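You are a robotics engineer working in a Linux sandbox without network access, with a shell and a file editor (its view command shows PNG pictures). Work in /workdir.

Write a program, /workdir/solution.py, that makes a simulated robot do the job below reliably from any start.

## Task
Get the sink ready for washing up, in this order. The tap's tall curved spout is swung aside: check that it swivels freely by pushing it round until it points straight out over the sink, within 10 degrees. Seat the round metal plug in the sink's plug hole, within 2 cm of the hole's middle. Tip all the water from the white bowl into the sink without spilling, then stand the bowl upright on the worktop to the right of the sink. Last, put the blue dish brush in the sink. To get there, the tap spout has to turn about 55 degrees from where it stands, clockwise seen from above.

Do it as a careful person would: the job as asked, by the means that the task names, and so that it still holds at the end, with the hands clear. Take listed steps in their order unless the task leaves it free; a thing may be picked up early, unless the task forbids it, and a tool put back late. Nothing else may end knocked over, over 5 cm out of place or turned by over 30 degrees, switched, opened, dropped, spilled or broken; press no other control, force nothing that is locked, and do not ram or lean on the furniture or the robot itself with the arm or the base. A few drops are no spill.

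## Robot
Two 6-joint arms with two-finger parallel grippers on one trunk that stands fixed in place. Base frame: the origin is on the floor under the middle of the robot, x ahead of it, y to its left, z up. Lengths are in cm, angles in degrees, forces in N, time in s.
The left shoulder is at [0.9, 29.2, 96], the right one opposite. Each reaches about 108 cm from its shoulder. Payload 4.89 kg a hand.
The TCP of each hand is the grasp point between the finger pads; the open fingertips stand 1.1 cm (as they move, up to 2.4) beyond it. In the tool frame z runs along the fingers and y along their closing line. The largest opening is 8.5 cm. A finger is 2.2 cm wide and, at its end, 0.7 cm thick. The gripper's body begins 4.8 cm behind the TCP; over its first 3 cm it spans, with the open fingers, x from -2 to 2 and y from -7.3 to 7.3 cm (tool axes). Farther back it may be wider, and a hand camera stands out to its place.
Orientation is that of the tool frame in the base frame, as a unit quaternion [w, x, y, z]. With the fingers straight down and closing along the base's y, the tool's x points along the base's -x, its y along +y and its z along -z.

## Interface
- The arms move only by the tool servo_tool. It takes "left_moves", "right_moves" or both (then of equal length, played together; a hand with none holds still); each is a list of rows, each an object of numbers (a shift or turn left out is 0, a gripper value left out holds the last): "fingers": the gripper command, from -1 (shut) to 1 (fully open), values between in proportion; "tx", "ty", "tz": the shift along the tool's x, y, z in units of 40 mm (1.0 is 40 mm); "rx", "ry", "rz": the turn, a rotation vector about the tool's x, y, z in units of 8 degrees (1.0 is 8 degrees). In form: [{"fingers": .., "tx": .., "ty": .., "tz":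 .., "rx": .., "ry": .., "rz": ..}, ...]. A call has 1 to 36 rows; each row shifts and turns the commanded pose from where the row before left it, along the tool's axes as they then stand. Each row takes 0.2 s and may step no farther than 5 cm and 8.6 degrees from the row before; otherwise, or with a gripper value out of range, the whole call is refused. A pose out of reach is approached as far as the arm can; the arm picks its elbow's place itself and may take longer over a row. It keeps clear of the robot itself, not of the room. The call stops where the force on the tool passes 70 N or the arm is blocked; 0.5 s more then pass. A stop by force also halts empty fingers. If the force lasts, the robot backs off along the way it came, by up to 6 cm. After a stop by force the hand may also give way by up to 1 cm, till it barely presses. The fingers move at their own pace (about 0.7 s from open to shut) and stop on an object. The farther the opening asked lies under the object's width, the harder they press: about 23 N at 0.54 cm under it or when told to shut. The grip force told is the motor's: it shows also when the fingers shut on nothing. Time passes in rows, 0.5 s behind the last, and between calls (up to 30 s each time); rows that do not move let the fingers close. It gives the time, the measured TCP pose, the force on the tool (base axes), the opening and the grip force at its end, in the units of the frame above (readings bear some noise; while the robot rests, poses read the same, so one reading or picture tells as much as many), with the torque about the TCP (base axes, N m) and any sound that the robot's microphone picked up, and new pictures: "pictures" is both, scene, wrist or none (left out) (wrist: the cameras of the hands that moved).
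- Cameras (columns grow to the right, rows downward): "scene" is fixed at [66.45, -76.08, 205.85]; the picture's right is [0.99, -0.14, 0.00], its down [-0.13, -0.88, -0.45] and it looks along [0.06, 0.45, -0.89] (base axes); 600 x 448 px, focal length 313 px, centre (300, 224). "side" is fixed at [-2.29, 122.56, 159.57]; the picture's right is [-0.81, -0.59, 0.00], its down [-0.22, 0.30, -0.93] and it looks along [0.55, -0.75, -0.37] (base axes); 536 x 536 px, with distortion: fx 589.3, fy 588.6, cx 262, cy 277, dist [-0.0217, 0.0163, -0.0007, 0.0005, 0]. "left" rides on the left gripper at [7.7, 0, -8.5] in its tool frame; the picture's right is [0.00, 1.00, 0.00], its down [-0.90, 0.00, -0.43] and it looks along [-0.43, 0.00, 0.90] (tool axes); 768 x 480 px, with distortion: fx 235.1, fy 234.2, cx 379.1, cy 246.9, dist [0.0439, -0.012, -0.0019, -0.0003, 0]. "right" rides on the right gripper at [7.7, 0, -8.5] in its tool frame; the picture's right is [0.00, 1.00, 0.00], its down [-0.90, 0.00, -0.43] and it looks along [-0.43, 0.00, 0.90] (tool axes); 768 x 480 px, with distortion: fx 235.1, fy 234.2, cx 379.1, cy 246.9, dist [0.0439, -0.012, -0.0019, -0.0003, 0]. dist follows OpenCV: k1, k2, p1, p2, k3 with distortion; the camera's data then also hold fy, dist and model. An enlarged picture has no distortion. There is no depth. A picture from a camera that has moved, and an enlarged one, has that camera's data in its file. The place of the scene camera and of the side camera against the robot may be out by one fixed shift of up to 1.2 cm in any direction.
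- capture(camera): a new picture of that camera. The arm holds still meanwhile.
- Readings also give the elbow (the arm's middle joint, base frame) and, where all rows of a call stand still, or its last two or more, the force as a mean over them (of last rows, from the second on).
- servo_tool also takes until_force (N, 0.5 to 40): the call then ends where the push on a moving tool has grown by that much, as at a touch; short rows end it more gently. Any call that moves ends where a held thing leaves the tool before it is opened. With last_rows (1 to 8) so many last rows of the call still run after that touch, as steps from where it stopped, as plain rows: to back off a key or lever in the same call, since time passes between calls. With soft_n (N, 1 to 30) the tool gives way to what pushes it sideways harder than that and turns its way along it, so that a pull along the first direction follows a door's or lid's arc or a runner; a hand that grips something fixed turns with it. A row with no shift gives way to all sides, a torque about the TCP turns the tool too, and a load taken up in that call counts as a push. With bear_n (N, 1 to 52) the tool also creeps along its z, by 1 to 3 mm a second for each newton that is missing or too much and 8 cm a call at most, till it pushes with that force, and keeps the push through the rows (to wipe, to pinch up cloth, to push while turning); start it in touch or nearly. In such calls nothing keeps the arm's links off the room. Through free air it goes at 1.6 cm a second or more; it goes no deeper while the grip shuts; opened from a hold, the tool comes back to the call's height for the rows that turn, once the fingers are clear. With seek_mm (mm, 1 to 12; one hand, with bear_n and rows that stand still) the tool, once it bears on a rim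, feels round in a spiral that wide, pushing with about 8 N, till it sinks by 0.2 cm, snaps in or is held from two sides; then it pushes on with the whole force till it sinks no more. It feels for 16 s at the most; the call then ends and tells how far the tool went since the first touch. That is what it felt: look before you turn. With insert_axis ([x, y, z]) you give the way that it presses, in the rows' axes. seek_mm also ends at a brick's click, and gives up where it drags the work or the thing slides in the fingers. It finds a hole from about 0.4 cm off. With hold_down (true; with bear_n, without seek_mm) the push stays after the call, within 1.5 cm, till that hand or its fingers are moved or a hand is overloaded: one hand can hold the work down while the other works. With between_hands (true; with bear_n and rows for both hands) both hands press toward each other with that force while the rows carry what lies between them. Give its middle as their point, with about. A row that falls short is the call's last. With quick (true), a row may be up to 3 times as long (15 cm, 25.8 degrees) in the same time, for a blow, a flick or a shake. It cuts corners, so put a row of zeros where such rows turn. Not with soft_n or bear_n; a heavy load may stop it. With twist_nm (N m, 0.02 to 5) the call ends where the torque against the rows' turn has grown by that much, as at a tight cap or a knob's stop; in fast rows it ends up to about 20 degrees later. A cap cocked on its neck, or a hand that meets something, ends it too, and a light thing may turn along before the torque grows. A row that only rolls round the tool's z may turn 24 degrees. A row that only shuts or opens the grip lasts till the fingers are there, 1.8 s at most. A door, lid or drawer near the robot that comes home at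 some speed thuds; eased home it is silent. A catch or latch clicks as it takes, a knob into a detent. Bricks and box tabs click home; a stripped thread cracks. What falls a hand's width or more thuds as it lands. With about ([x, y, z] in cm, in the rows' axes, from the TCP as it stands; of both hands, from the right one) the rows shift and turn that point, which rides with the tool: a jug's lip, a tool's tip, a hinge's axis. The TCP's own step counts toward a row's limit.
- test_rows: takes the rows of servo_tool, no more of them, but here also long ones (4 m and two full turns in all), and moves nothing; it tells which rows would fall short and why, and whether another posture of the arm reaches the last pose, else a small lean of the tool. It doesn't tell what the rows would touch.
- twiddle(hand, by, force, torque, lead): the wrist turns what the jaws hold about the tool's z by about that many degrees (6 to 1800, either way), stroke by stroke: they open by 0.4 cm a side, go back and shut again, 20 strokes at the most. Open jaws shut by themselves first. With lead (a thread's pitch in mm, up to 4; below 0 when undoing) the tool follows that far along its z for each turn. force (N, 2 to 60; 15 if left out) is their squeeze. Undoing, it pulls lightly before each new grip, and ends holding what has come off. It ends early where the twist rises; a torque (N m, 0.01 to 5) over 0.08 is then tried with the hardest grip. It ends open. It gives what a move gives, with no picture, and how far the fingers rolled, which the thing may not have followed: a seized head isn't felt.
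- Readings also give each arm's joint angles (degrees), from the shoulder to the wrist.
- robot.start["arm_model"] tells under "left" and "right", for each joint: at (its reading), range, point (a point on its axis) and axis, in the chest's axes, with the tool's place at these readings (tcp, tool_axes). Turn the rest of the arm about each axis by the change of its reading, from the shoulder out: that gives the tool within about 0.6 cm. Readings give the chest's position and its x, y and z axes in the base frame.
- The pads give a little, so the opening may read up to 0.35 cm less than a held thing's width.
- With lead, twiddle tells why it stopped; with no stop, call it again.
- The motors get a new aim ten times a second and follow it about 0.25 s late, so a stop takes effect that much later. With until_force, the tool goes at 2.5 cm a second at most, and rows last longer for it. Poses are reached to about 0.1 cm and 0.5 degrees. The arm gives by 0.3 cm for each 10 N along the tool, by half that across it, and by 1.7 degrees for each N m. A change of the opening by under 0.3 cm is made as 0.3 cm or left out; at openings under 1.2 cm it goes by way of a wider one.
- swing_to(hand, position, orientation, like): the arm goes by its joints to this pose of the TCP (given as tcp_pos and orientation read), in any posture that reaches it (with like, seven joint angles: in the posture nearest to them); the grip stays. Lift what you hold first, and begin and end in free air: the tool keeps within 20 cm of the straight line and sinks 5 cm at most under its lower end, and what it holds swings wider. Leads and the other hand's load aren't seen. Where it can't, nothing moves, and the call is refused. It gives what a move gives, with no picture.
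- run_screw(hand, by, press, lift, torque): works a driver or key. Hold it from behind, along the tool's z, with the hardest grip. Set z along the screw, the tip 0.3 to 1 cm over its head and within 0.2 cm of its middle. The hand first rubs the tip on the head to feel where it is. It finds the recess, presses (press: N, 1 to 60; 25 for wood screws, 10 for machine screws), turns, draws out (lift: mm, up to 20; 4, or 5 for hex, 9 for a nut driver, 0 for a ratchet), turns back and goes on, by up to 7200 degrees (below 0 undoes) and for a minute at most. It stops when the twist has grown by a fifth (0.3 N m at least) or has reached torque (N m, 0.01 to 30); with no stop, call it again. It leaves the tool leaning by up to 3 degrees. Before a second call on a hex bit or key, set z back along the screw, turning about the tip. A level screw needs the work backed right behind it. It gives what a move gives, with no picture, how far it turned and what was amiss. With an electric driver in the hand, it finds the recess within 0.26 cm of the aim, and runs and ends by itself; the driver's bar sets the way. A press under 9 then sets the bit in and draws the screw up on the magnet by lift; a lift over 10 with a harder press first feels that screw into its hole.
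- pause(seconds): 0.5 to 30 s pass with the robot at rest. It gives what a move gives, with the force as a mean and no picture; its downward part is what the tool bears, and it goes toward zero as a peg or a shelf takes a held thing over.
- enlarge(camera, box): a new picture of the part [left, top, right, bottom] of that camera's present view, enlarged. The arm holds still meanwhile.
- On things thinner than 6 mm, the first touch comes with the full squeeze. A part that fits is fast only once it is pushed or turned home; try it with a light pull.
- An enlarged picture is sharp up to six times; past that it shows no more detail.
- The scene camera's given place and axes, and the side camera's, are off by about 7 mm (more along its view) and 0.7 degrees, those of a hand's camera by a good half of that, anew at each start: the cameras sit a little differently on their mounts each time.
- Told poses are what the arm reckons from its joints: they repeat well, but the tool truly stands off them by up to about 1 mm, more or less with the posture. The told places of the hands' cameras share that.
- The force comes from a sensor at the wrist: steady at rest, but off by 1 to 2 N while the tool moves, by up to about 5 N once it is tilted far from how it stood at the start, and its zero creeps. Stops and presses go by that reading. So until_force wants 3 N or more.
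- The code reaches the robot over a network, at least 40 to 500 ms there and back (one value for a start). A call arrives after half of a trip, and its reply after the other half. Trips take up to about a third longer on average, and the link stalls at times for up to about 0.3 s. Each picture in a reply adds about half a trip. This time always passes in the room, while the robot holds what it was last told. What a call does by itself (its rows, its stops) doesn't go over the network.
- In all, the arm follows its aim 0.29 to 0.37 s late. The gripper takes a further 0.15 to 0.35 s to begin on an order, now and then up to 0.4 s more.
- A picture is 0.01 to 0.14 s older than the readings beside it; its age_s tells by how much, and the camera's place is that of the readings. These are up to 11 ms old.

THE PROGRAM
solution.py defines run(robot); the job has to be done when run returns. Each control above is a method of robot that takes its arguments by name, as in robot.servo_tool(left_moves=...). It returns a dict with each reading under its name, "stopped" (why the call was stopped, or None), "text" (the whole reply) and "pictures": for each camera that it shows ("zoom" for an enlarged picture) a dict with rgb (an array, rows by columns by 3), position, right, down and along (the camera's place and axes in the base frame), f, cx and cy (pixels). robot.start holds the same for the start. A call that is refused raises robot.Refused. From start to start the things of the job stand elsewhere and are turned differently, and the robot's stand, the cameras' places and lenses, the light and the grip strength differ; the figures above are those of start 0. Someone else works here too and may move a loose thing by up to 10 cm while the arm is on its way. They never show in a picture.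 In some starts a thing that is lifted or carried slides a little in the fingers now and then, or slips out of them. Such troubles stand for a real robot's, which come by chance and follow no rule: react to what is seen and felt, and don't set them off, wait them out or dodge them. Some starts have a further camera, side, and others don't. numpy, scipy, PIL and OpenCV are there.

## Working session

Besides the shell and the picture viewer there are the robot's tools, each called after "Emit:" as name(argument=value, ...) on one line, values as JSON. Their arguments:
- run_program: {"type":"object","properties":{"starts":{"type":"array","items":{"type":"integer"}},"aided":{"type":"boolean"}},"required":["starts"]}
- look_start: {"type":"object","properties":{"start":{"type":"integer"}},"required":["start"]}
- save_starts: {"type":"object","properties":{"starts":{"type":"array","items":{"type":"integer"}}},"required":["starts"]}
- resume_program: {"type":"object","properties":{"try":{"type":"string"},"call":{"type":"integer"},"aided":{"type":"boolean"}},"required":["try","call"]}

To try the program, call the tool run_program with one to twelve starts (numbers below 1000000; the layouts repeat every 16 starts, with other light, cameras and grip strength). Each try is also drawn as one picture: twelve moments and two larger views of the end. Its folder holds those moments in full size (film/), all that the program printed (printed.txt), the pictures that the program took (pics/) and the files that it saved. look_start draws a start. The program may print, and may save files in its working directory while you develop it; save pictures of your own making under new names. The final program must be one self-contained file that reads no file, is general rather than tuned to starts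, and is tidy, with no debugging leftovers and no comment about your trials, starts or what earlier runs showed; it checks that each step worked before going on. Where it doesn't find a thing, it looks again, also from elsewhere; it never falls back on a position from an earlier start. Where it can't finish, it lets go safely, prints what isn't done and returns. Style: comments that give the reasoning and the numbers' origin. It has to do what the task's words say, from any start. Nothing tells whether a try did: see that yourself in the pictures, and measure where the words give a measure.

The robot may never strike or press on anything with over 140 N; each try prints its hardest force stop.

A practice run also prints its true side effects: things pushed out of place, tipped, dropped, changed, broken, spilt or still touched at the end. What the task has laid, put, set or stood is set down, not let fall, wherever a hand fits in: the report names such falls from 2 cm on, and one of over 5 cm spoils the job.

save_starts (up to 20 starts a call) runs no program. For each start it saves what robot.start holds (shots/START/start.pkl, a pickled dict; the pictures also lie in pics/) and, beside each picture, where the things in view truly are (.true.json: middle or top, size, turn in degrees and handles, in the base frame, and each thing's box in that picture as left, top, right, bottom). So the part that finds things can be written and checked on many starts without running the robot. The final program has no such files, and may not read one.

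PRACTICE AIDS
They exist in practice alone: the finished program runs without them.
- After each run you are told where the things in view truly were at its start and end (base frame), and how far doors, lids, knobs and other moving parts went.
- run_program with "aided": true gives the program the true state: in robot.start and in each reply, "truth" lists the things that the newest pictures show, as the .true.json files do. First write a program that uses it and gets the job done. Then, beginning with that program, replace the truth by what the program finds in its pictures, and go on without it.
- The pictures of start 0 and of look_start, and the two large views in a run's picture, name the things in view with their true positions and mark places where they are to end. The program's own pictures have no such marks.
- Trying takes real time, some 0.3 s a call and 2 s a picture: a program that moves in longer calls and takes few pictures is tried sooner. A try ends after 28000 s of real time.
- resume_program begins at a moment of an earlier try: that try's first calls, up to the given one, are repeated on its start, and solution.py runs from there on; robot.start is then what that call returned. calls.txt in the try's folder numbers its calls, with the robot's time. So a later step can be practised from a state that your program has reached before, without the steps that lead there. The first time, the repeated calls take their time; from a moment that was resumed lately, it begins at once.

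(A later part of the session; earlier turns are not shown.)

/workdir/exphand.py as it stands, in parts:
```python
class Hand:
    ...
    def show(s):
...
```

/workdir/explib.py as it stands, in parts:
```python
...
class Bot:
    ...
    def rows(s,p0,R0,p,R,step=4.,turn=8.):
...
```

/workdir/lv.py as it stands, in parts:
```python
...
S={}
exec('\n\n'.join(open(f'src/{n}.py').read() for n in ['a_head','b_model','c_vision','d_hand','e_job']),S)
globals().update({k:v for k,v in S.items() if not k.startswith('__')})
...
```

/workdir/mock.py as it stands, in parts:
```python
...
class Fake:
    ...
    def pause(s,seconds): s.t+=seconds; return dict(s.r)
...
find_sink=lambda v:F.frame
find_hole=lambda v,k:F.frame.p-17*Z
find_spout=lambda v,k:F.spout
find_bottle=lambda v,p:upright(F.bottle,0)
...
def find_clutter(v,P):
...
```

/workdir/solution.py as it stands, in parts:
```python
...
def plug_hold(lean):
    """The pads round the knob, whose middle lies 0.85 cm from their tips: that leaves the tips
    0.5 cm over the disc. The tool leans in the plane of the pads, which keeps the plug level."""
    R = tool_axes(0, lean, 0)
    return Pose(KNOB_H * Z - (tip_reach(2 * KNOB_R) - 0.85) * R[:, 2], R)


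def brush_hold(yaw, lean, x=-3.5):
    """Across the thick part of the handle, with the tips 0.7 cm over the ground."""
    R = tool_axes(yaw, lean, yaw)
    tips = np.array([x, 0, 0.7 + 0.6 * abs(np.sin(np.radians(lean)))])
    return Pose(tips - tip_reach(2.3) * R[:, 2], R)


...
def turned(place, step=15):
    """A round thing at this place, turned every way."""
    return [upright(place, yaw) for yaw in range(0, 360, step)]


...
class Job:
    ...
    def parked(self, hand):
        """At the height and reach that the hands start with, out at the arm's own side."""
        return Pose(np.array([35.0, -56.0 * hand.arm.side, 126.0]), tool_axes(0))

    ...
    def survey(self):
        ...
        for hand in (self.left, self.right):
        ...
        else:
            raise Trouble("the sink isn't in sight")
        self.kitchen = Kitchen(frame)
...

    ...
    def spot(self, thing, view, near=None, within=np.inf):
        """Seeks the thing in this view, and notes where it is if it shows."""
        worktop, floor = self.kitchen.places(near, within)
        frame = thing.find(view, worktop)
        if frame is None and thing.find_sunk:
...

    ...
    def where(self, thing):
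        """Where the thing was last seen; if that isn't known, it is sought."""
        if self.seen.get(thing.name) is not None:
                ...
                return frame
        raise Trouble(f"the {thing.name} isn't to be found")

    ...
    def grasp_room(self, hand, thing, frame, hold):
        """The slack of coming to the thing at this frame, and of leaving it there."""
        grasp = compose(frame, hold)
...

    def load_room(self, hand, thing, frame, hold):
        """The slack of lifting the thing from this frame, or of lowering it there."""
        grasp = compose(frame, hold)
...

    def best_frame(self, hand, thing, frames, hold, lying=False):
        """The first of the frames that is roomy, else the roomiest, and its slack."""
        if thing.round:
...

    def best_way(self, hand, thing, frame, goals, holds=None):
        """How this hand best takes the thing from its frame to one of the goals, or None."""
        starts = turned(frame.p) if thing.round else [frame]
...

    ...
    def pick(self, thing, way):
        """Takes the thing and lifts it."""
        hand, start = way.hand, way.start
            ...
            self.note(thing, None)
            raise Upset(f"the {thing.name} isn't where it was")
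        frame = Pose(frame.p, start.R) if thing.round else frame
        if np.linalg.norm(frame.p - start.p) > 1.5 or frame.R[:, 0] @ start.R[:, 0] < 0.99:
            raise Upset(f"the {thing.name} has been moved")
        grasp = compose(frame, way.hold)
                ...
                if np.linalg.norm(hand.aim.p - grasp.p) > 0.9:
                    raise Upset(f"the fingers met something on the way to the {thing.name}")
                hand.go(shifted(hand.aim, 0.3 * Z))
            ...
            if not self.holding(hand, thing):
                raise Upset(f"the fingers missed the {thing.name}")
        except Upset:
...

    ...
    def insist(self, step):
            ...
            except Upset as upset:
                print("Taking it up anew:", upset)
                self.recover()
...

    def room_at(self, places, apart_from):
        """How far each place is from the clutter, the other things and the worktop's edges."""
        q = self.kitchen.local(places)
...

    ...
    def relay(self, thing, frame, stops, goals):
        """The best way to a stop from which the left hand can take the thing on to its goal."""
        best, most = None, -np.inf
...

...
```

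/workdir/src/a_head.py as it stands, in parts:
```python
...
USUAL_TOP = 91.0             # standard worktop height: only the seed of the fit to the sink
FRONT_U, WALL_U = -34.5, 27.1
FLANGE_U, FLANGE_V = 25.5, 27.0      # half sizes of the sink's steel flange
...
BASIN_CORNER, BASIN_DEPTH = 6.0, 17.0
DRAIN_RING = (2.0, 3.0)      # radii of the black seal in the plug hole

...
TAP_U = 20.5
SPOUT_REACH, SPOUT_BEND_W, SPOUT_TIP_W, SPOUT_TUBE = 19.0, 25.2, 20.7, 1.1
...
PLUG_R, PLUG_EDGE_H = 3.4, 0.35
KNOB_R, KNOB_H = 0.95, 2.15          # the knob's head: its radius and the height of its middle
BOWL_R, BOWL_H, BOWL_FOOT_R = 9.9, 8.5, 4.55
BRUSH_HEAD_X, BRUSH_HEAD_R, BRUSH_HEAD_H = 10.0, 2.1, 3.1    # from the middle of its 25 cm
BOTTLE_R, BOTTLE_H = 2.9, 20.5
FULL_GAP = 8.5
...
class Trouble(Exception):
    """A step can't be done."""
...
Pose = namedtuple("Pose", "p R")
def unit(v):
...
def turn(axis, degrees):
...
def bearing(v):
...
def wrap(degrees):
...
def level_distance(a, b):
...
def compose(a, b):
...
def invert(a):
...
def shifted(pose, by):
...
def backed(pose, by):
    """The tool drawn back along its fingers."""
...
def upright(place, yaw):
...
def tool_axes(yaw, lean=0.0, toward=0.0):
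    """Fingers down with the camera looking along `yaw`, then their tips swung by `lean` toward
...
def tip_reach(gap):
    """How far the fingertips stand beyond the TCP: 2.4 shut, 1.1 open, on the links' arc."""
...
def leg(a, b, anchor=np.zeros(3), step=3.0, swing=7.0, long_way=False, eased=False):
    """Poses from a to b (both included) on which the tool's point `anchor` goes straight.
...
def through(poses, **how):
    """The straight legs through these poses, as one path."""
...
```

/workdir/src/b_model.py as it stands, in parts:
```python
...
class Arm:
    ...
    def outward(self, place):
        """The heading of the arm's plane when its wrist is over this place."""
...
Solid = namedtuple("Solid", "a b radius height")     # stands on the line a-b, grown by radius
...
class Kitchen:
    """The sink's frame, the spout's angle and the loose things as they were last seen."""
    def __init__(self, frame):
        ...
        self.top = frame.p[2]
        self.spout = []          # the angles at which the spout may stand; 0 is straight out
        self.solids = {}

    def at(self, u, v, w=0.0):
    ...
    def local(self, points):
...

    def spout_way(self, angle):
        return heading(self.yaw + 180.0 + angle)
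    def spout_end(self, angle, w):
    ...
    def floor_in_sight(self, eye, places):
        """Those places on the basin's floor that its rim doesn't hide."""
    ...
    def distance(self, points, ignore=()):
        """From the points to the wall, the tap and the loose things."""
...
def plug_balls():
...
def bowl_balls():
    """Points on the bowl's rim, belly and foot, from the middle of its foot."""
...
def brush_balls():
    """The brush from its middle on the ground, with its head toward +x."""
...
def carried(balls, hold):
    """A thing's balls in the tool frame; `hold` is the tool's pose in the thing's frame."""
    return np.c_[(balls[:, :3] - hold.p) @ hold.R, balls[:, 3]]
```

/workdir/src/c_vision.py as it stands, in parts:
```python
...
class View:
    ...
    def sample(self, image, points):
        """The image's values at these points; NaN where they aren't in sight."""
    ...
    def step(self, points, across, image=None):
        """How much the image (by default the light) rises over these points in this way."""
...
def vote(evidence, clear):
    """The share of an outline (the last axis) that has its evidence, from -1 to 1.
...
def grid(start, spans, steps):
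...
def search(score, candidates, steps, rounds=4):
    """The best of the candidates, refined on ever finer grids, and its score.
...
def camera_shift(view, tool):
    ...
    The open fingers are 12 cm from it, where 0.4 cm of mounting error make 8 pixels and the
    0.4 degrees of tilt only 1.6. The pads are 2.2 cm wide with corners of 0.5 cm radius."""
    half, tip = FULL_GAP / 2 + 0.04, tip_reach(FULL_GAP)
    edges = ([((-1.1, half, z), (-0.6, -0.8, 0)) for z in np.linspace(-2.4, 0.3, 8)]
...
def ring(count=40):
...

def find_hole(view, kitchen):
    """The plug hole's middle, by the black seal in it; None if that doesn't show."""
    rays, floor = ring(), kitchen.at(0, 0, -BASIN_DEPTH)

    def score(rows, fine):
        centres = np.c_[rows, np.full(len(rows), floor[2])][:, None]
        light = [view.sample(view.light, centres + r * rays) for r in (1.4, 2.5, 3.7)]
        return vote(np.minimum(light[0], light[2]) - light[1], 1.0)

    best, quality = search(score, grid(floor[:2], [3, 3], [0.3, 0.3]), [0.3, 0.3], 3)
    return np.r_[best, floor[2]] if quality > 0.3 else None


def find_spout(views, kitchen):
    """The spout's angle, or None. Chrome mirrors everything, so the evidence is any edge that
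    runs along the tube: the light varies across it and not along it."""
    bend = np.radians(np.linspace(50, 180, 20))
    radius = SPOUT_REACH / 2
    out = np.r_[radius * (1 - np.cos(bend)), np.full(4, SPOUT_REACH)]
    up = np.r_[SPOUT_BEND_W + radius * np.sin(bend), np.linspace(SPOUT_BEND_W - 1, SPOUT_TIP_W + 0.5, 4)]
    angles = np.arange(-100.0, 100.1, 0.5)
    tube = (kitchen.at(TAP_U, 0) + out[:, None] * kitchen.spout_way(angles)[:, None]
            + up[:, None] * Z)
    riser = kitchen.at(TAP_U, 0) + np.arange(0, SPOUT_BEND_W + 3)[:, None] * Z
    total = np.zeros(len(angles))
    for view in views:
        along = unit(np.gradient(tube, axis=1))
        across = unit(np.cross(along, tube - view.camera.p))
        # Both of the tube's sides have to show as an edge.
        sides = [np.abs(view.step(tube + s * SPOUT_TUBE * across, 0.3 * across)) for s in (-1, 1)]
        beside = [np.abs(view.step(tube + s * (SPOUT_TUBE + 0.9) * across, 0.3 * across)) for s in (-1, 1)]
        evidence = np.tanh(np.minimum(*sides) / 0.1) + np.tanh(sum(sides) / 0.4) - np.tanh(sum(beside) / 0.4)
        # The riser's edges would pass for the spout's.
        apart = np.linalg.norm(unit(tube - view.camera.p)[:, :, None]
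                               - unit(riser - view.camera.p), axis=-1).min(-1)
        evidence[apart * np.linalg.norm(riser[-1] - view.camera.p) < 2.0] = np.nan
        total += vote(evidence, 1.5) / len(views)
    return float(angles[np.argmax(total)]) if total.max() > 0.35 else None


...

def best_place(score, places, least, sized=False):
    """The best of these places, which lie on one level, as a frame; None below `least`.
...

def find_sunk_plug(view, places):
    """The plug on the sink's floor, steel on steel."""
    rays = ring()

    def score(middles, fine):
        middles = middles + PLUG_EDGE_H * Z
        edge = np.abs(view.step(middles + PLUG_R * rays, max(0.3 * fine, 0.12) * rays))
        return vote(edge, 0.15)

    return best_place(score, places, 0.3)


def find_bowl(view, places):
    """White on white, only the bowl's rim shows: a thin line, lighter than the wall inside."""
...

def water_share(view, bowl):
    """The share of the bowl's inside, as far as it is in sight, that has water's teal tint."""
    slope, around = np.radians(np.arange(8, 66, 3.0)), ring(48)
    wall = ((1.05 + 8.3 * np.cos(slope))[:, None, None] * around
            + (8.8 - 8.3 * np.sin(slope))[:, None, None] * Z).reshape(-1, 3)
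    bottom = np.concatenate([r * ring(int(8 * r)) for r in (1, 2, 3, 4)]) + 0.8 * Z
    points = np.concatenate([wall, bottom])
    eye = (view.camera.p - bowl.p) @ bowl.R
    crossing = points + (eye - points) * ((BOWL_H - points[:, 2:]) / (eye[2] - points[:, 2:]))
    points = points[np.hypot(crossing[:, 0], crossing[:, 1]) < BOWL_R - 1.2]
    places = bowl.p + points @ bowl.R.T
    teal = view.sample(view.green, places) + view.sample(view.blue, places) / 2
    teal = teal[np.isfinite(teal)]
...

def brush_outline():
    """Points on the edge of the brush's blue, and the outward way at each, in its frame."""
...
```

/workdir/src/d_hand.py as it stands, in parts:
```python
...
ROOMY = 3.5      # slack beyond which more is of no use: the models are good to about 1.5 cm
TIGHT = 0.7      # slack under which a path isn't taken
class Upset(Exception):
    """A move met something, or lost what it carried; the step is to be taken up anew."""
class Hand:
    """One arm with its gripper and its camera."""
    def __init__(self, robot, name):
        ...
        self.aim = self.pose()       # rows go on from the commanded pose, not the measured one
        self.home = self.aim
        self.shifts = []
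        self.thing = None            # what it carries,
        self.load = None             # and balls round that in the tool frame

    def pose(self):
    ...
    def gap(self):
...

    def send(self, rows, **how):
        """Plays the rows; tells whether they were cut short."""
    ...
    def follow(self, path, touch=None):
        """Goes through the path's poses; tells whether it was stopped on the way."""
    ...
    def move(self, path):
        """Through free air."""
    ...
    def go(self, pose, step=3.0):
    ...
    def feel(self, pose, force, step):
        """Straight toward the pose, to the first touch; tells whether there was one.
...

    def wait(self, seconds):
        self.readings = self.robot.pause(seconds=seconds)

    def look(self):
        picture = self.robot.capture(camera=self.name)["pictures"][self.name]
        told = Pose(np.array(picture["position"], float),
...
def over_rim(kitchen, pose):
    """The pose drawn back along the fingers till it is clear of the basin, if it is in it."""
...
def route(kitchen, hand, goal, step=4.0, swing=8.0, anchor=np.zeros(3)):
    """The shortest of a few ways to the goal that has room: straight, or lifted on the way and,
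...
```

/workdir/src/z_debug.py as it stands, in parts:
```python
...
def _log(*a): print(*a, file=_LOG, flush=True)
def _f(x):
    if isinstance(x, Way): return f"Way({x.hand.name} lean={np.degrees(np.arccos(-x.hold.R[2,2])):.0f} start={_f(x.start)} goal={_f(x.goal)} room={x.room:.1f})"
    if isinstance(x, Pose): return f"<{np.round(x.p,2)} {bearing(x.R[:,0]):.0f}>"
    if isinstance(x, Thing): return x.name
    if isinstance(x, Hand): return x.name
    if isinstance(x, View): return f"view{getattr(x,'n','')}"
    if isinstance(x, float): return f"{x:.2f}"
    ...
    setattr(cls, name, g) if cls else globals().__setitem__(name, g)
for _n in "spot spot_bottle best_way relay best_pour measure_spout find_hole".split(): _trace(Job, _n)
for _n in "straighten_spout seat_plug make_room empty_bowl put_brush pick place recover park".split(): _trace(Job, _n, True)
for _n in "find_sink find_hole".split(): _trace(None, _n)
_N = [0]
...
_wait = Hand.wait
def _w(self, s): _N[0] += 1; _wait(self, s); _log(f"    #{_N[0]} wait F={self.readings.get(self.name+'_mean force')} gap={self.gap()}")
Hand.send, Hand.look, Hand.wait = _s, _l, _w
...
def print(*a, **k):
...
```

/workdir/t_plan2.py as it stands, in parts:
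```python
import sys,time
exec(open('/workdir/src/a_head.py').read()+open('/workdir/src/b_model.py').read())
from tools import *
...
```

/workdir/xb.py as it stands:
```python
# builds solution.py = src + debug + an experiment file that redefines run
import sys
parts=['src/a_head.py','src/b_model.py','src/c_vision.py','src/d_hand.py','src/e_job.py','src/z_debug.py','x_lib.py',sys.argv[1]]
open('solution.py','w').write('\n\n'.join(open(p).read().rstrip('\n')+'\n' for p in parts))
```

View /workdir/my/hole.png

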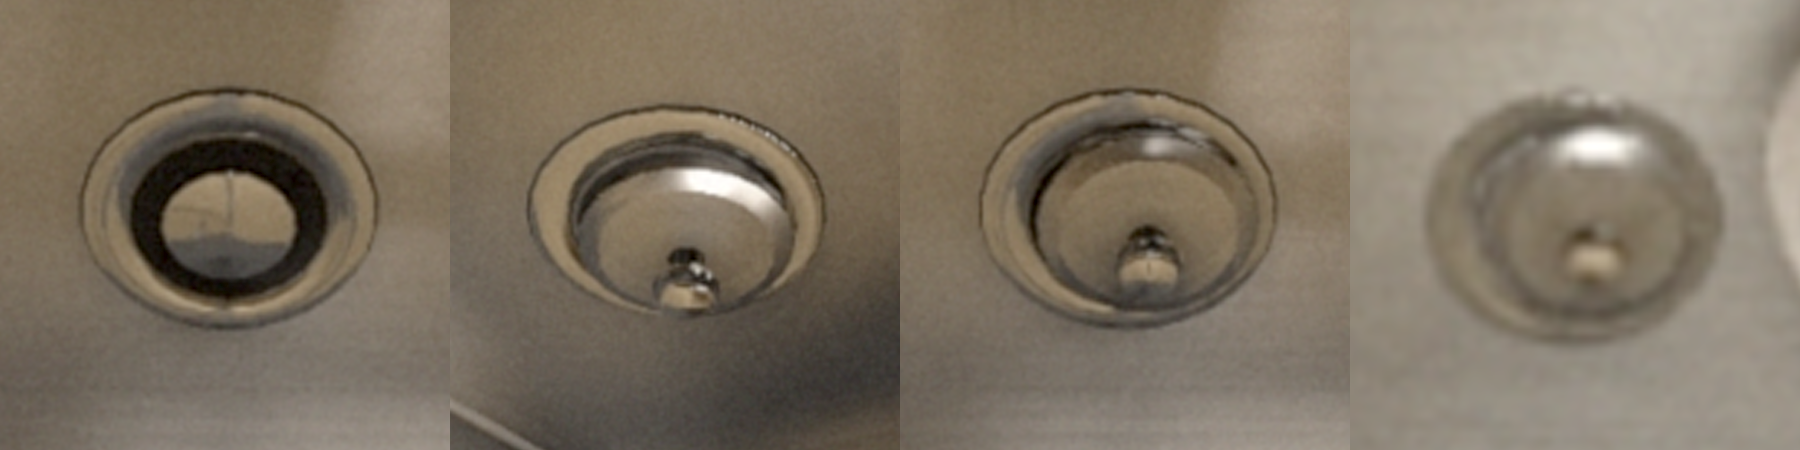

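```bash
cd /workdir && cp -r src src_v1 && python3 - <<'EOF'
import re
p='src/c_vision.py'; s=open(p).read()
a=s.index('def find_hole('); b=s.index('def find_spout(')
s=s[:a]+'''def find_hole(view, kitchen):
    """The plug hole's middle, by the black seal in it; None if that doesn't show."""
    rays, floor = ring(), kitchen.hole()

    def score(rows, fine):
        light = [view.sample(view.light, rows[:, None] + (SEAL_R + off) * rays)
                 for off in (-1.1, 0.0, 1.2)]
        return vote(np.minimum(light[0], light[2]) - light[1], 1.0)

    steps = [0.3, 0.3, 0.0]
    best, quality = search(score, grid(floor, [3, 3, 0], steps), steps, 3)
    return best if quality > 0.3 else None


def is_black(view, points, around):
    """The seal is 1.5 or more darker than the steel `around` it, chrome seldom 0.9."""
    return view.sample(view.light, points) < np.nanmedian(view.sample(view.light, around)) - 0.9


def seal_share(view, hole):
    """How much of the seal's ring shows: a sixth with the plug 1 cm off, near half at 2 cm."""
    return float(is_black(view, hole + SEAL_R * ring(), hole + 6.0 * ring()).mean())


'''+s[b:]
a=s.index('def find_spout('); b=s.index('def best_place(')
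s=s[:a]+'''def find_spout(views, kitchen):
    """The spout's angle, or None. Chrome mirrors everything, so the evidence is an edge of either
    sign on both sides of the tube, with a plain background next to it."""
    bend, radius = np.radians(np.linspace(50, 180, 20)), SPOUT_REACH / 2
    out = np.r_[radius * (1 - np.cos(bend)), np.full(4, SPOUT_REACH)]
    up = np.r_[SPOUT_BEND_W + radius * np.sin(bend),
               np.linspace(SPOUT_BEND_W - 1, SPOUT_TIP_W + 0.5, 4)]
    angles, foot = np.arange(-100.0, 100.1, 0.5), kitchen.at(TAP_U, 0)
    tube = foot + out[:, None] * kitchen.spout_way(angles)[:, None] + up[:, None] * Z
    riser = foot + np.arange(0, SPOUT_BEND_W + 3)[:, None] * Z
    total = np.zeros(len(angles))
    for view in views:
        sight = unit(tube - view.camera.p)
        across = unit(np.cross(np.gradient(tube, axis=1), sight))
        sides, beside = ([np.abs(view.step(tube + s * r * across, 0.3 * across)) for s in (-1, 1)]
                         for r in (SPOUT_TUBE, SPOUT_TUBE + 0.9))
        evidence = (np.tanh(np.minimum(*sides) / 0.1) + np.tanh(sum(sides) / 0.4)
                    - np.tanh(sum(beside) / 0.4))
        # The riser's edges would pass for the spout's.
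        apart = np.linalg.norm(sight[:, :, None] - unit(riser - view.camera.p), axis=-1).min(-1)
        evidence[apart * np.linalg.norm(riser[-1] - view.camera.p) < 2.0] = np.nan
        total += vote(evidence, 1.5) / len(views)
    return float(angles[np.argmax(total)]) if total.max() > 0.35 else None


'''+s[b:]
a=s.index('def find_sunk_plug('); b=s.index('def find_bowl(')
s=s[:a]+'''def find_sunk_plug(view, places):
    """The plug on the sink's floor: a round edge of either sign, but not the black seal's."""
    rays = ring()

    def score(middles, fine):
        middles = middles + PLUG_EDGE_H * Z
        edge = np.abs(view.step(middles + PLUG_R * rays, max(0.3 * fine, 0.12) * rays))
        return vote(edge * ~is_black(view, middles + 2.7 * rays, places[::7]), 0.15)

    return best_place(score, places, 0.6)


'''+s[b:]
a=s.index('def water_share('); b=s.index('def brush_outline(')
s=s[:a]+'''def water_share(view, bowl):
    """The share of the bowl's inside that has the water's teal tint, seen from above.

    The tint is greener against red than the dry wall under the rim, by about 0.15."""
    inside = grid([0, 0, 2.0], [8, 8, 0], [0.5, 0.5, 0])
    inside = inside[np.hypot(inside[:, 0], inside[:, 1]) < 8.0]
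    teal = view.green + view.blue / 2
    dry = np.nanmedian(view.sample(teal, bowl.p + 8.9 * ring() + 7.5 * Z))
    return float(np.mean(view.sample(teal, bowl.p + inside) > dry + 0.08))


'''+s[b:]
s=s.replace('''The pads are 2.2 cm wide with corners of 0.5 cm radius."""
    half, tip = FULL_GAP / 2 + 0.04, tip_reach(FULL_GAP)''','''The pads are 2.2 cm wide with corners of 0.5 cm radius, and
    their faces stand 8.58 cm apart."""
    half, tip = 8.58 / 2, tip_reach(FULL_GAP)''')
open(p,'w').write(s)

p='src/a_head.py'; s=open(p).read()
s=s.replace("DRAIN_RING = (2.0, 3.0)      # radii of the black seal in the plug hole","SEAL_R = 2.5                 # the middle of the black seal in the plug hole, 1 cm wide")
open(p,'w').write(s)

p='src/b_model.py'; s=open(p).read()
s=s.replace('''    def spout_way(self, angle):''','''    def hole(self):
        return self.at(0, 0, -BASIN_DEPTH)

    def spout_way(self, angle):''')
open(p,'w').write(s)

p='src/d_hand.py'; s=open(p).read()
s=s.replace('''        self.home = self.aim
        self.shifts = []
        self.thing = None            # what it carries,
        self.load = None             # and balls round that in the tool frame
''','''        self.shifts = []             # of the camera from its told place, as measured so far
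        self.load = None             # balls round what it carries, in the tool frame
''')
s=s.replace('''    def send(self, rows, **how):''','''    def holds(self):
        """The motor presses, and the fingers aren't shut on nothing."""
        return self.readings[self.name + "_gripper_force"] > 4.0 and self.gap() > 0.4

    def send(self, rows, **how):''')
s=s.replace('''    def wait(self, seconds):
        self.readings = self.robot.pause(seconds=seconds)
''','''    def wait(self, seconds):
        """Tells the mean upward force on the tool meanwhile."""
        self.readings = self.robot.pause(seconds=seconds)
        return self.readings[self.name + "_mean force"][2]
''')
open(p,'w').write(s)
EOF
cat > src/e_job.py <<'EOF'
# --------------------------------------------------------------------------------------------
# The three things that are carried. A hold is the tool's pose in the thing's frame.
# --------------------------------------------------------------------------------------------

def plug_hold(lean):
    """The pads round the knob, whose middle lies 0.85 cm from their tips: that leaves the tips
    0.5 cm over the disc. The tool leans in the plane of the pads, which keeps the plug level."""
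    R = tool_axes(0, lean, 0)
    return Pose(KNOB_H * Z - (tip_reach(2 * KNOB_R) - 0.85) * R[:, 2], R)


def brush_hold(yaw, lean):
    """Across the thick part of the handle, with the tips 0.7 cm over the ground."""
    R = tool_axes(yaw, lean, yaw)
    tips = np.array([-3.5, 0, 0.7 + 0.6 * abs(np.sin(np.radians(lean)))])
    return Pose(tips - tip_reach(2.3) * R[:, 2], R)


def bowl_holds(lean, depth, aside):
    """Astride the wall at the bowl's -x, with the camera to one side or the other. The rim lies
    `depth` behind the TCP, and `aside` from it toward the finger that is in the bowl."""
    z, inward = turn(Y, -lean) @ -Z, turn(Y, -lean) @ X
    tcp = np.array([0.2 - BOWL_R, 0, BOWL_H]) + depth * z - aside * inward
    return [Pose(tcp, np.array([x, np.cross(z, x), z]).T) for x in (-Y, Y)]


def plug_solids(frame):
    return [Solid(frame.p, frame.p, PLUG_R, 0.8), Solid(frame.p, frame.p, KNOB_R, 2.7)]


def bowl_solids(frame):
    return [Solid(frame.p, frame.p, BOWL_R, BOWL_H)]


def brush_solids(frame):
    tail, middle, head = (frame.p + x * frame.R[:, 0] for x in (-11.5, -2.0, BRUSH_HEAD_X))
    return [Solid(tail, middle, 1.2, 2.8), Solid(middle, head, 1.0, 3.9),
            Solid(head, head, 2.7, 3.9)]


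# round: it looks the same from all sides; hover: how far back along the fingers the last look is
# taken; open_gap: with which the fingers come and go; shut_gap: to which they are told to close;
# held: the range of gaps that a good hold gives.
Thing = namedtuple(
    "Thing", "name find find_sunk solids balls holds round hover open_gap shut_gap held")

PLUG = Thing("plug", find_plug, find_sunk_plug, plug_solids, plug_balls(),
             [plug_hold(lean) for lean in (0, 10, -10, 18, -18, 26, 34, 40)],
             True, 8.0, 4.4, 0.0, (1.3, 2.5))
BRUSH = Thing("brush", find_brush, find_brush, brush_solids, brush_balls(),
              [brush_hold(yaw, lean) for lean in (0, 12, -12, 24, -24) for yaw in (0, 180)],
              False, 10.0, 5.0, 0.0, (1.1, 3.0))
# With the rim near the palm, the inner finger curls round the wall. That holds the bowl at any
# tilt, but a weak grip bears only about 0.8 N m so: the empty bowl makes 0.5, the full one 1.
BOWL = Thing("bowl", find_bowl, None, bowl_solids, bowl_balls(), bowl_holds(39, 4.1, 1.3),
             True, 10.0, 5.0, 0.0, (1.0, 3.0))
# So the full bowl is hooked instead: its rim catches behind the inner pad (2.3 cm behind the TCP)
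# and its belly lies on the outer fingertip. The jaws close to 0.4 cm under that span, as a strong
# grip would else tip the bowl back. Its own weight wedges it, up to a tilt of about 55 degrees.
FULL_BOWL = BOWL._replace(holds=bowl_holds(64, 2.7, 2.15), open_gap=6.5, shut_gap=3.6,
                          held=(3.6, 4.6))

LIFT = 3.5       # how far a thing is lifted straight up, and from how high it is felt down
TRIES = 8        # for each step

Way = namedtuple("Way", "thing hand hold start goal room")


def turned(place):
    """A round thing at this place, turned every way."""
    return [upright(place, yaw) for yaw in range(0, 360, 15)]


# --------------------------------------------------------------------------------------------
# Finding, picking and placing
# --------------------------------------------------------------------------------------------

class Worker:
    """Both hands at the sink. One works at a time, while the other waits at its side."""

    def __init__(self, robot):
        self.left, self.right = Hand(robot, "left"), Hand(robot, "right")
        self.kitchen = None
        self.seen = {}           # each thing's frame, as long as it is known
        self.clutter = None      # the places right of the sink that aren't bare
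        self.busy = None         # the hand that is out over the worktop
        self.under_way = None    # the way of the thing that it carries

    # ---- moving about ----

    def parked(self, hand):
        """At the height and reach that the hands start with, out at the arm's own side."""
        return Pose(np.array([35.0, -56.0 * hand.arm.side, 126.0]), tool_axes(0))

    def park(self):
        if self.busy is not None:
            self.busy.move(route(self.kitchen, self.busy, self.parked(self.busy)))
            self.busy = None

    def travel(self, hand, goal, **how):
        if self.busy is not hand:
            self.park()
            self.busy = hand
        hand.move(route(self.kitchen, hand, goal, **how))

    def slack(self, hand, poses, gap, **how):
        return self.kitchen.slack(hand.arm, through(poses, step=5.0), gap, **how)

    def look_from(self, hand, u, v, w, yaw=0.0, lean=10.0):
        self.travel(hand, Pose(self.kitchen.at(u, v, w), tool_axes(yaw, lean, yaw)))
        return hand.look()

    # ---- finding ----

    def survey(self):
        """Finds the sink, and what else shows in the same picture."""
        for hand in (self.left, self.right):
            hand.grip(FULL_GAP)
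        self.right.go(self.parked(self.right), step=4.0)
        # 37 cm over a worktop, the wide lens takes in all of it that the arms reach.
        for x, y in ((62.0, 20.0), (55.0, 0.0), (55.0, 40.0)):
            self.left.go(Pose(np.array([x, y, USUAL_TOP + 37]), tool_axes(0, 8, 0)), step=4.0)
            view = self.left.look()
            frame = find_sink(view)
            if frame is not None:
                break
        else:
            raise Trouble("the sink isn't in sight")
        self.kitchen, self.busy = Kitchen(frame), self.left
        for thing in (BOWL, PLUG, BRUSH):
            self.spot(thing, view)
        self.spot_bottle(view)

    def survey_right(self):
        """Looks over the worktop to the right of the sink."""
        view = self.look_from(self.right, -27, -50, 39, lean=12)
        self.spot_bottle(view)
        self.clutter = find_clutter(view, self.kitchen.places(self.kitchen.at(-8, -50), 40)[0])
        return view

    def spot_bottle(self, view):
        bottle = find_bottle(view, self.kitchen.places()[0])
        if bottle is not None:
            self.kitchen.solids["bottle"] = [Solid(bottle.p, bottle.p, BOTTLE_R + 0.5, BOTTLE_H)]

    def note(self, thing, frame):
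        self.seen[thing.name] = frame
        self.kitchen.solids[thing.name] = [] if frame is None else thing.solids(frame)
        return frame

    def spot(self, thing, view, near=None):
        """Seeks the thing in this view, and notes where it is if it shows.

        From a place `near` which it was, it may have been moved by up to 10 cm."""
        worktop, floor = self.kitchen.places(near, 14.0)
        frame = thing.find(view, worktop)
        if frame is None and thing.find_sunk:
            frame = thing.find_sunk(view, self.kitchen.floor_in_sight(view.camera.p, floor))
        return frame and self.note(thing, frame)

    def where(self, thing):
        """Where the thing was last seen; if that isn't known, it is sought."""
        if self.seen.get(thing.name) is not None:
            return self.seen[thing.name]
        stations = [(self.left, -22, 0, 30), (self.right, -27, -50, 39), (self.left, -27, 45, 37),
                    (self.right, -18, -30, 32), (self.right, -18, -66, 32),
                    (self.left, -22, -20, 30), (self.left, -18, 62, 32)]
        for hand, u, v, w in sorted(stations, key=lambda station: station[0] is not self.busy):
            frame = self.spot(thing, self.look_from(hand, u, v, w))
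            if frame is not None:
                return frame
        raise Trouble(f"the {thing.name} isn't to be found")

    # ---- choosing a way ----

    def room_at(self, places, apart_from):
        """How far each place is from the clutter, the other things and the worktop's edges."""
        q = self.kitchen.local(places)
        flange = np.hypot(np.maximum(np.abs(q[:, 0]) - FLANGE_U, 0),
                          np.maximum(np.abs(q[:, 1]) - FLANGE_V, 0))
        return np.min([KDTree(self.clutter).query(places)[0], flange, q[:, 0] - FRONT_U,
                       self.kitchen.distance(places, ["spout", apart_from])], 0)

    def free_places(self, thing, us, vs, needed, ample):
        """Those of these places on the worktop that have room, the best first. A centimetre of
        room is worth ten of nearness to the left arm, which has to reach them all."""
        places = np.array([self.kitchen.at(u, v) for u in us for v in vs])
        room = np.minimum(self.room_at(places, thing.name), ample)
        order = np.argsort(0.1 * np.linalg.norm(places - self.left.arm.base, axis=1) - room)
        return [places[i] for i in order if room[i] > needed]

    def grasp_room(self, hand, thing, frame, hold):
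        """The slack of coming to the thing at this frame, and of leaving it there."""
        grasp = compose(frame, hold)
        hover = backed(grasp, thing.hover)
        room = self.slack(hand, [hover, grasp], thing.open_gap, ignore=[thing.name], landing=True)
        if room < TIGHT:
            return room
        return min(room, self.slack(hand, [over_rim(self.kitchen, hover), hover], FULL_GAP))

    def load_room(self, hand, thing, frame, hold):
        """The slack of lifting the thing from this frame, or of lowering it there."""
        grasp = compose(frame, hold)
        above = shifted(grasp, LIFT * Z)
        return self.slack(hand, [over_rim(self.kitchen, above), above, grasp], thing.held[1],
                          load=carried(thing.balls, hold), ignore=[thing.name], landing=True)

    def best_frame(self, hand, thing, frames, hold, lying=False):
        """The first of the frames that is roomy, else the roomiest, and its slack."""
        if thing.round:
            # The wrist is least twisted, and the reach longest, with the hand facing outward.
            frames = sorted(frames, key=lambda frame: abs(wrap(
                bearing(frame.R[:, 0]) - hand.arm.outward(frame.p))))
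        best, most = None, -np.inf
        for frame in frames:
            room = self.grasp_room(hand, thing, frame, hold)
            if room > most and not lying:
                room = min(room, self.load_room(hand, thing, frame, hold))
            if room > most:
                best, most = frame, room
            if most >= ROOMY:
                break
        return best, min(most, ROOMY)

    def best_way(self, hand, thing, frame, goals):
        """How this hand best takes the thing from its frame to one of the goals, or None."""
        starts = turned(frame.p) if thing.round else [frame]
        best, needed = None, TIGHT
        for hold in thing.holds:
            start, room = self.best_frame(hand, thing, starts, hold, lying=True)
            if room > needed:
                goal, goal_room = self.best_frame(hand, thing, goals, hold)
                if min(room, goal_room) > needed:
                    best = Way(thing, hand, hold, start, goal, min(room, goal_room))
                    needed = best.room + 0.7     # later holds lean more, so have to be worth it
        return best

    def relay(self, thing, frame, stops, goals):
        """The best way to a stop from which the left hand can take the thing on to its goal."""
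        best, most = None, -np.inf
        for stop in stops:
            onward = self.best_way(self.left, thing, stop[0], goals)
            if onward is None or onward.room <= most or level_distance(stop[0].p, frame.p) < 3:
                continue
            for hand in (self.right, self.left):
                way = self.best_way(hand, thing, frame, stop)
                if way is not None and min(way.room, onward.room) > most + 0.5:
                    best, most = way, min(way.room, onward.room)
            if most > 2.5:
                break
        return best

    # ---- picking and placing ----

    def pick(self, way):
        """Takes the thing and lifts it."""
        thing, hand, start = way.thing, way.hand, way.start
        self.travel(hand, backed(compose(start, way.hold), thing.hover))
        frame = self.spot(thing, hand.look(), start.p)
        if frame is None:
            self.note(thing, None)
            raise Upset(f"the {thing.name} isn't where it was")
        frame = Pose(frame.p, start.R) if thing.round else frame
        if np.linalg.norm(frame.p - start.p) > 1.5 or frame.R[:, 0] @ start.R[:, 0] < 0.99:
            raise Upset(f"the {thing.name} has been moved")
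        grasp = compose(frame, way.hold)
        hand.grip(thing.open_gap)
        try:
            hand.go(backed(grasp, thing.hover - 3.0))
            if hand.feel(backed(grasp, 1.5), 5.0, 0.4) or hand.feel(grasp, 5.0, 0.2):
                # A touch just short of the grasp is the ground, or the plug's disc.
                if np.linalg.norm(hand.aim.p - grasp.p) > 0.9:
                    raise Upset(f"the fingers met something on the way to the {thing.name}")
                hand.go(shifted(hand.aim, 0.3 * Z))
            hand.grip(thing.shut_gap)
            if not (hand.holds() and thing.held[0] < hand.gap() < thing.held[1]):
                raise Upset(f"the fingers missed the {thing.name}")
        except Upset:
            self.let_go(way)
            raise
        self.note(thing, None)
        self.under_way, hand.load = way._replace(start=frame), carried(thing.balls, way.hold)
        hand.go(shifted(hand.aim, LIFT * Z), step=0.7)

    def carry(self, way, pose):
        """At half speed, turning about the thing's own middle, so that water doesn't slosh."""
        self.travel(way.hand, pose, step=2.0, swing=5.0, anchor=invert(way.hold).p)
        if not way.hand.holds():
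            raise Upset(f"the {way.thing.name} slipped out of the fingers")

    def place(self, way, goal):
        """Sets the thing down by touch and leaves it. Tells what it weighed."""
        hand, pose = way.hand, compose(goal, way.hold)
        self.carry(way, shifted(pose, LIFT * Z))
        laden = hand.wait(0.5)
        if not (hand.feel(shifted(pose, 1.0 * Z), 5.0, 0.35)
                or hand.feel(shifted(pose, -2.0 * Z), 5.0, 0.2)):
            raise Upset(f"the {way.thing.name} met no ground")
        self.let_go(way)
        self.spot(way.thing, hand.look(), goal.p)
        return hand.wait(0.5) - laden

    def let_go(self, way):
        thing, hand = way.thing, way.hand
        hand.grip(thing.open_gap)
        self.under_way = hand.load = None
        self.note(thing, None)
        hand.follow(leg(hand.aim, backed(hand.aim, thing.hover), step=1.5, eased=True))
        hand.grip(FULL_GAP)

    def shift(self, way):
        if way is None:
            raise Trouble("it is out of reach")
        self.pick(way)
        self.place(way, way.goal)

    def recover(self):
        """Empties the hand: what it still holds goes back to where it was, else straight down."""
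        way = self.under_way
        if way is None:
            return
        if way.hand.holds():
            try:
                self.place(way, way.start)
            except (Trouble, Upset):
                way.hand.feel(shifted(way.hand.aim, -40.0 * Z), 5.0, 0.35)
                self.let_go(way)
        else:
            self.under_way = way.hand.load = None
            way.hand.grip(FULL_GAP)
            self.spot(way.thing, way.hand.look())

    def insist(self, check, action):
        """Acts till the check says that the outcome holds."""
        for _ in range(TRIES):
            try:
                if check():
                    return
                action()
            except Upset as upset:
                print("Taking it up anew:", upset)
                self.recover()
        if not check():
            raise Trouble(f"it didn't come right in {TRIES} tries")
EOF
cat > src/f_steps.py <<'EOF'
# --------------------------------------------------------------------------------------------
# The job: for each step a check, and an action for as long as the check fails
# --------------------------------------------------------------------------------------------

class Job(Worker):
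    def __init__(self, robot):
        super().__init__(robot)
        self.hole_found = False
        self.stand = None        # where the bowl is to stand in the end
        self.weight = np.inf     # of the bowl, when it was last set down
        self.tipped = False      # whether it has been tipped right over

    # ---- the spout ----

    def spout_is_straight(self):
        """Measured from two sides, as from one the spout looks alike at two angles."""
        views = []
        for v, yaw in ((26, -38), (-4, 0), (12, -18)):
            views.append(self.look_from(self.left, -16, v, 31, yaw, 70))
            angle = find_spout(views, self.kitchen) if len(views) > 1 else None
            if angle is not None:
                self.kitchen.spout = [angle]
                return abs(angle) < 5.0      # half of what is allowed; the measure is good to 2
        raise Trouble("the spout isn't in sight")

    def push_pose(self, angle, yaw, way, grip):
        """Shut fingers, nearly level, with their flank against the piece that hangs down.

        They point along `yaw` and push clockwise if `way` is 1. The tube's middle is half a
        finger and its own radius from theirs, and `grip` beyond the TCP."""
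        R = tool_axes(yaw, 75, yaw) @ turn(Z, -90 * way)
        return Pose(self.kitchen.spout_end(angle, 23.5) - R @ [-1.1 - SPOUT_TUBE, 0, grip], R)

    def best_push(self, angle):
        """The push that brings the spout nearest to straight: its hand, the pose that it starts
        from, its arc, and the pose in which it ends clear of the tube."""
        way, best, least = np.sign(angle), None, np.inf
        for hand, yaw, grip, share in itertools.product(
                (self.right, self.left), range(-60, 61, 5), (0.2, 1.0), (0.0, 0.3, 0.6)):
            angles = np.linspace(angle, share * angle, int(abs(angle) / 2) + 2)
            # The flank has to face the way the tube goes, or the tube slides off it.
            slant = np.abs(self.kitchen.yaw + angles - yaw).max()
            if slant > 45:
                continue
            arc = [self.push_pose(a, yaw, way, grip) for a in angles]
            ready, clear = (shifted(end, 3.0 * end.R[:, 0]) for end in (arc[0], arc[-1]))
            room = self.slack(hand, [backed(ready, 10), ready, *arc[::5], arc[-1], clear,
                                     backed(clear, 10)], 0.0, ignore=["spout"])
            cost = abs(share * angle) + 0.1 * slant + 2 * grip - 2 * min(room, ROOMY)
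            if room > TIGHT and cost < least:
                best, least = (hand, ready, arc, clear), cost
        if best is None:
            raise Trouble("it is out of reach")
        return best

    def push_spout(self):
        angle = self.kitchen.spout[0]
        hand, ready, arc, clear = self.best_push(angle)
        self.travel(hand, backed(ready, 10))
        hand.grip(0.0)
        hand.go(ready, step=2.0)
        self.kitchen.spout = list(np.linspace(angle, 0, 5))
        # A free spout takes under 1 N; one that resists 15 N is not to be forced.
        stuck = hand.follow(through([hand.aim, *arc], step=0.7), touch=15.0)
        hand.go(shifted(hand.aim, clear.p - arc[-1].p), step=1.5)
        hand.go(backed(hand.aim, 10))
        hand.grip(FULL_GAP)
        if stuck:
            raise Trouble("it doesn't swivel freely")

    # ---- the plug ----

    def plug_is_seated(self):
        """From close by, with the hole in the clear between the camera and the fingertips."""
        for v in (0.0, 5.0, -5.0):
            view = self.look_from(self.left, -4, v, -4, 0, 15)
            hole = self.kitchen.hole() if self.hole_found else find_hole(view, self.kitchen)
            if hole is not None:
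                # This close look tells the sink's place better than the first one did.
                self.kitchen.frame = Pose(hole + BASIN_DEPTH * Z, self.kitchen.frame.R)
                self.hole_found = True
                if seal_share(view, hole) < 0.2:
                    self.note(PLUG, upright(hole, 0))
                    return True
                self.spot(PLUG, view, hole)
                return False
        raise Trouble("the plug hole isn't in sight")

    def move_plug(self):
        if self.clutter is None:
            view = self.survey_right()
            self.spot(PLUG, view)
            self.spot(BRUSH, view)
        plug, seats = self.where(PLUG), turned(self.kitchen.hole())
        way = self.best_way(self.left, PLUG, plug, seats)
        if way is None or way.room < 2.0:
            # Only the left hand reaches the hole, so the right one brings the plug over.
            stops = self.free_places(PLUG, range(-26, 1, 3), range(-33, -50, -3), PLUG_R + 0.5, 6.5)
            way = self.relay(PLUG, plug, map(turned, stops[:8]), seats) or way
        self.shift(way)

    # ---- the bowl ----

    def bowl_has_room(self):
        """Whether it has a place, all clear of the sink, that leaves the brush free to fetch."""
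        brush = self.spot(BRUSH, self.survey_right()) or self.where(BRUSH)
        bowl, self.stand = self.seen.get(BOWL.name), None
        for place in self.free_places(BOWL, range(-22, 8, 3), range(-42, -62, -3),
                                      BOWL_R + 1, BOWL_R + 4)[:6]:
            self.note(BOWL, upright(place, 0))
            way = self.best_way(self.left, BRUSH, brush, self.brush_rests())
            if way is not None and way.room > 2.0:
                self.stand = place
                break
        self.note(BOWL, bowl)
        return self.stand is not None

    def pour_path(self, hold, yaw, u, v, tilts):
        """The bowl turns about its lip, which points along `yaw`. At first its foot is 3 cm over
        the worktop; as that swings up, the lip sinks, for a shorter fall of the water."""
        poses = []
        for tilt in tilts:
            R = turn(Z, self.kitchen.yaw + yaw) @ turn(Y, tilt)
            lip = self.kitchen.at(u, v, BOWL_H + 3.0 - 0.07 * tilt)
            poses.append(compose(Pose(lip - R @ [BOWL_R, 0, BOWL_H], R), hold))
        return poses

    def best_pour(self, thing, tilt):
        """Along the basin, with the lip 8 cm or more inside its walls and before the spout."""
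        best, most = None, TIGHT
        for (hold, side), u, v, yaw in itertools.product(
                zip(thing.holds, (1, -1)), (-11.0, -12.0), (8, 4, 0, -4), (90, 80, 100)):
            pour = (hold, -side * yaw, u, side * v)
            room = self.slack(self.left, self.pour_path(*pour, np.linspace(0, tilt, 11)),
                              thing.held[1], load=carried(thing.balls, hold), ignore=[thing.name])
            if min(room, ROOMY) > most + 0.3:
                best, most = pour, room
        if best is None:
            raise Trouble("there is no room to tip the bowl")
        return best

    def pour(self, thing, tilt, place):
        """Tips the bowl this far over the basin, and stands it at the place."""
        pour = self.best_pour(thing, tilt)
        way = self.best_way(self.left, thing._replace(holds=pour[:1]), self.where(thing),
                            turned(place))
        if way is None:
            raise Trouble("the bowl is out of reach")
        self.pick(way)
        self.carry(way, self.pour_path(*pour, [0])[0])
        # At 5 degrees a second the stream stays thin; it needs 3 s more to run dry.
        self.left.move(through(self.pour_path(*pour, range(tilt + 1))))
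        self.left.wait(3.0)
        self.left.move(through(self.pour_path(*pour, range(tilt, -1, -2))))
        self.weight = self.place(way, way.goal)

    def bowl_is_light(self):
        """The bowl weighs 5.7 N, and at a tilt of 48 degrees it keeps 1.4 N of water."""
        return self.weight < 8.5

    def lighten_bowl(self):
        self.pour(FULL_BOWL, 48, self.where(BOWL).p)

    def look_into_bowl(self):
        """Where the bowl stands upright, and the view of it from right above."""
        place = self.where(BOWL).p
        u, v, _ = self.kitchen.local(place)
        view = self.look_from(self.left, u - 6, v, 22)
        bowl = self.spot(BOWL, view, place)
        if bowl is None:
            self.note(BOWL, None)
            raise Upset("the bowl isn't where it was")
        return bowl, view

    def bowl_is_empty(self):
        if not self.tipped:
            return False
        bowl, view = self.look_into_bowl()
        return water_share(view, bowl) < 0.05

    def empty_bowl(self):
        """Its wall is level at the lip at a tilt of 78 degrees; the rest is margin."""
        self.pour(BOWL, 96, self.stand)
        self.tipped = True

    def bowl_stands_right(self):
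        u, v, _ = self.kitchen.local(self.where(BOWL).p)
        return v < -FLANGE_V - BOWL_R and u > FRONT_U + BOWL_FOOT_R + 2

    def move_bowl(self):
        self.shift(self.best_way(self.left, BOWL, self.where(BOWL), turned(self.stand)))

    # ---- the brush ----

    def brush_rests(self):
        """On the floor of the basin, across it, between the plug and the front wall."""
        return [upright(self.kitchen.at(u, v, -BASIN_DEPTH), self.kitchen.yaw + yaw)
                for u in (-9.5, -8.0) for v in (0, 4, -4) for yaw in (90, -90)]

    def clear_brush(self):
        """To the strip of worktop in front of the sink, which both hands reach."""
        u = (FRONT_U - FLANGE_U) / 2 + 0.5
        stops = [[upright(self.kitchen.at(u, v), self.kitchen.yaw + yaw)]
                 for v in (-14, -19) for yaw in (90, -90)]
        self.shift(self.relay(BRUSH, self.where(BRUSH), stops, self.brush_rests()))

    def brush_is_in(self):
        return self.where(BRUSH).p[2] < self.kitchen.top - BASIN_DEPTH / 2

    def move_brush(self):
        way = self.best_way(self.left, BRUSH, self.where(BRUSH), self.brush_rests())
        if way is None:
            self.clear_brush()
        else:
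            self.shift(way)


def run(robot):
    job = Job(robot)
    spout = ("pushing the spout straight", job.spout_is_straight, job.push_spout)
    plug = ("seating the plug", job.plug_is_seated, job.move_plug)
    steps = [spout, plug,
             ("making room for the bowl", job.bowl_has_room, job.clear_brush),
             ("tipping out most of the water", job.bowl_is_light, job.lighten_bowl),
             ("tipping out the rest", job.bowl_is_empty, job.empty_bowl),
             ("standing the bowl right of the sink", job.bowl_stands_right, job.move_bowl),
             ("putting the brush in the sink", job.brush_is_in, job.move_brush),
             # The hands have since passed close to these two.
             ("checking the plug again", *plug[1:]), ("checking the spout again", *spout[1:])]
    failures = (Trouble, Upset, robot.Refused)
    try:
        job.survey()
        while steps:
            job.insist(*steps[0][1:])
            steps.pop(0)
    except failures as failure:
        print(f"Stopped at {steps[0][0]}: {failure}.")
        print("Not done:", "; ".join(step[0] for step in steps))
    try:
        job.recover()
        job.park()
    except failures as failure:
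        print("The hand isn't drawn back:", failure)
EOF
python3 - <<'EOF'
p='/workdir/src/b_model.py'; s=open(p).read()
s=s.replace('''        self.spout = []          # the angles at which the spout may stand; 0 is straight out
''','''        # The angles at which the spout may stand (0 is straight out): any, till it is measured.
        self.spout = list(range(-60, 61, 15))
''')
open(p,'w').write(s)
for p in ('build.py','lv.py'):
    s=open('/workdir/'+p).read().replace("'e_job']","'e_job','f_steps']"); open('/workdir/'+p,'w').write(s)
s=open('/workdir/xb.py').read().replace("'src/e_job.py',","'src/e_job.py','src/f_steps.py',"); open('/workdir/xb.py','w').write(s)
p='/workdir/src/z_debug.py'; s=open(p).read()
s=s.replace('f"Way({x.hand.name}','f"Way({x.thing.name} {x.hand.name}')
s=s.replace('''"spot spot_bottle best_way relay best_pour measure_spout find_hole".split()''','''"spot spot_bottle relay best_pour spout_is_straight plug_is_seated bowl_has_room bowl_is_light bowl_is_empty bowl_stands_right brush_is_in place".split()''')
s=s.replace('''"straighten_spout seat_plug make_room empty_bowl put_brush pick place recover park".split()''','''"push_spout move_plug clear_brush lighten_bowl empty_bowl move_bowl move_brush pick place recover park".split()''')
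s=s.replace('''"find_sink find_hole".split()''','''"find_sink find_hole find_spout seal_share water_share".split()''')
s=s.replace('''    if isinstance(x, Hand): return x.name''','''    if isinstance(x, Hand): return x.name
    if isinstance(x, (Kitchen, map)): return ""''')
s=s.replace('''def _w(self, s): _N[0] += 1; _wait(self, s); _log(f"    #{_N[0]} wait F={self.readings.get(self.name+'_mean force')} gap={self.gap()}")''','''def _w(self, s): _N[0] += 1; r = _wait(self, s); _log(f"    #{_N[0]} wait F={self.readings.get(self.name+'_mean force')} gap={self.gap()}"); return r''')
open(p,'w').write(s)
EOF
python3 build.py; cat mock.py
```

```text
1486 lines
import sys,time,os
from tools import load,truth
exec('\n\n'.join(open(f'/workdir/src/{n}.py').read() for n in ['a_head','b_model','c_vision','d_hand','e_job']))
np.set_printoptions(precision=1,suppress=True,linewidth=200)
BOT={0:22.6,2:22.6,3:10.2,5:12.3,6:11.2,7:1.8,8:22.6,10:8.6,12:11.7,14:10.8,1:12,4:22.6,9:10,11:22.6,13:10,15:22}
class Fake:
    class Refused(Exception): pass
    def __init__(s,n,rng=None):
        s.start=load(n); T=truth(n); s.r=dict(s.start); s.t=0; s.calls=0
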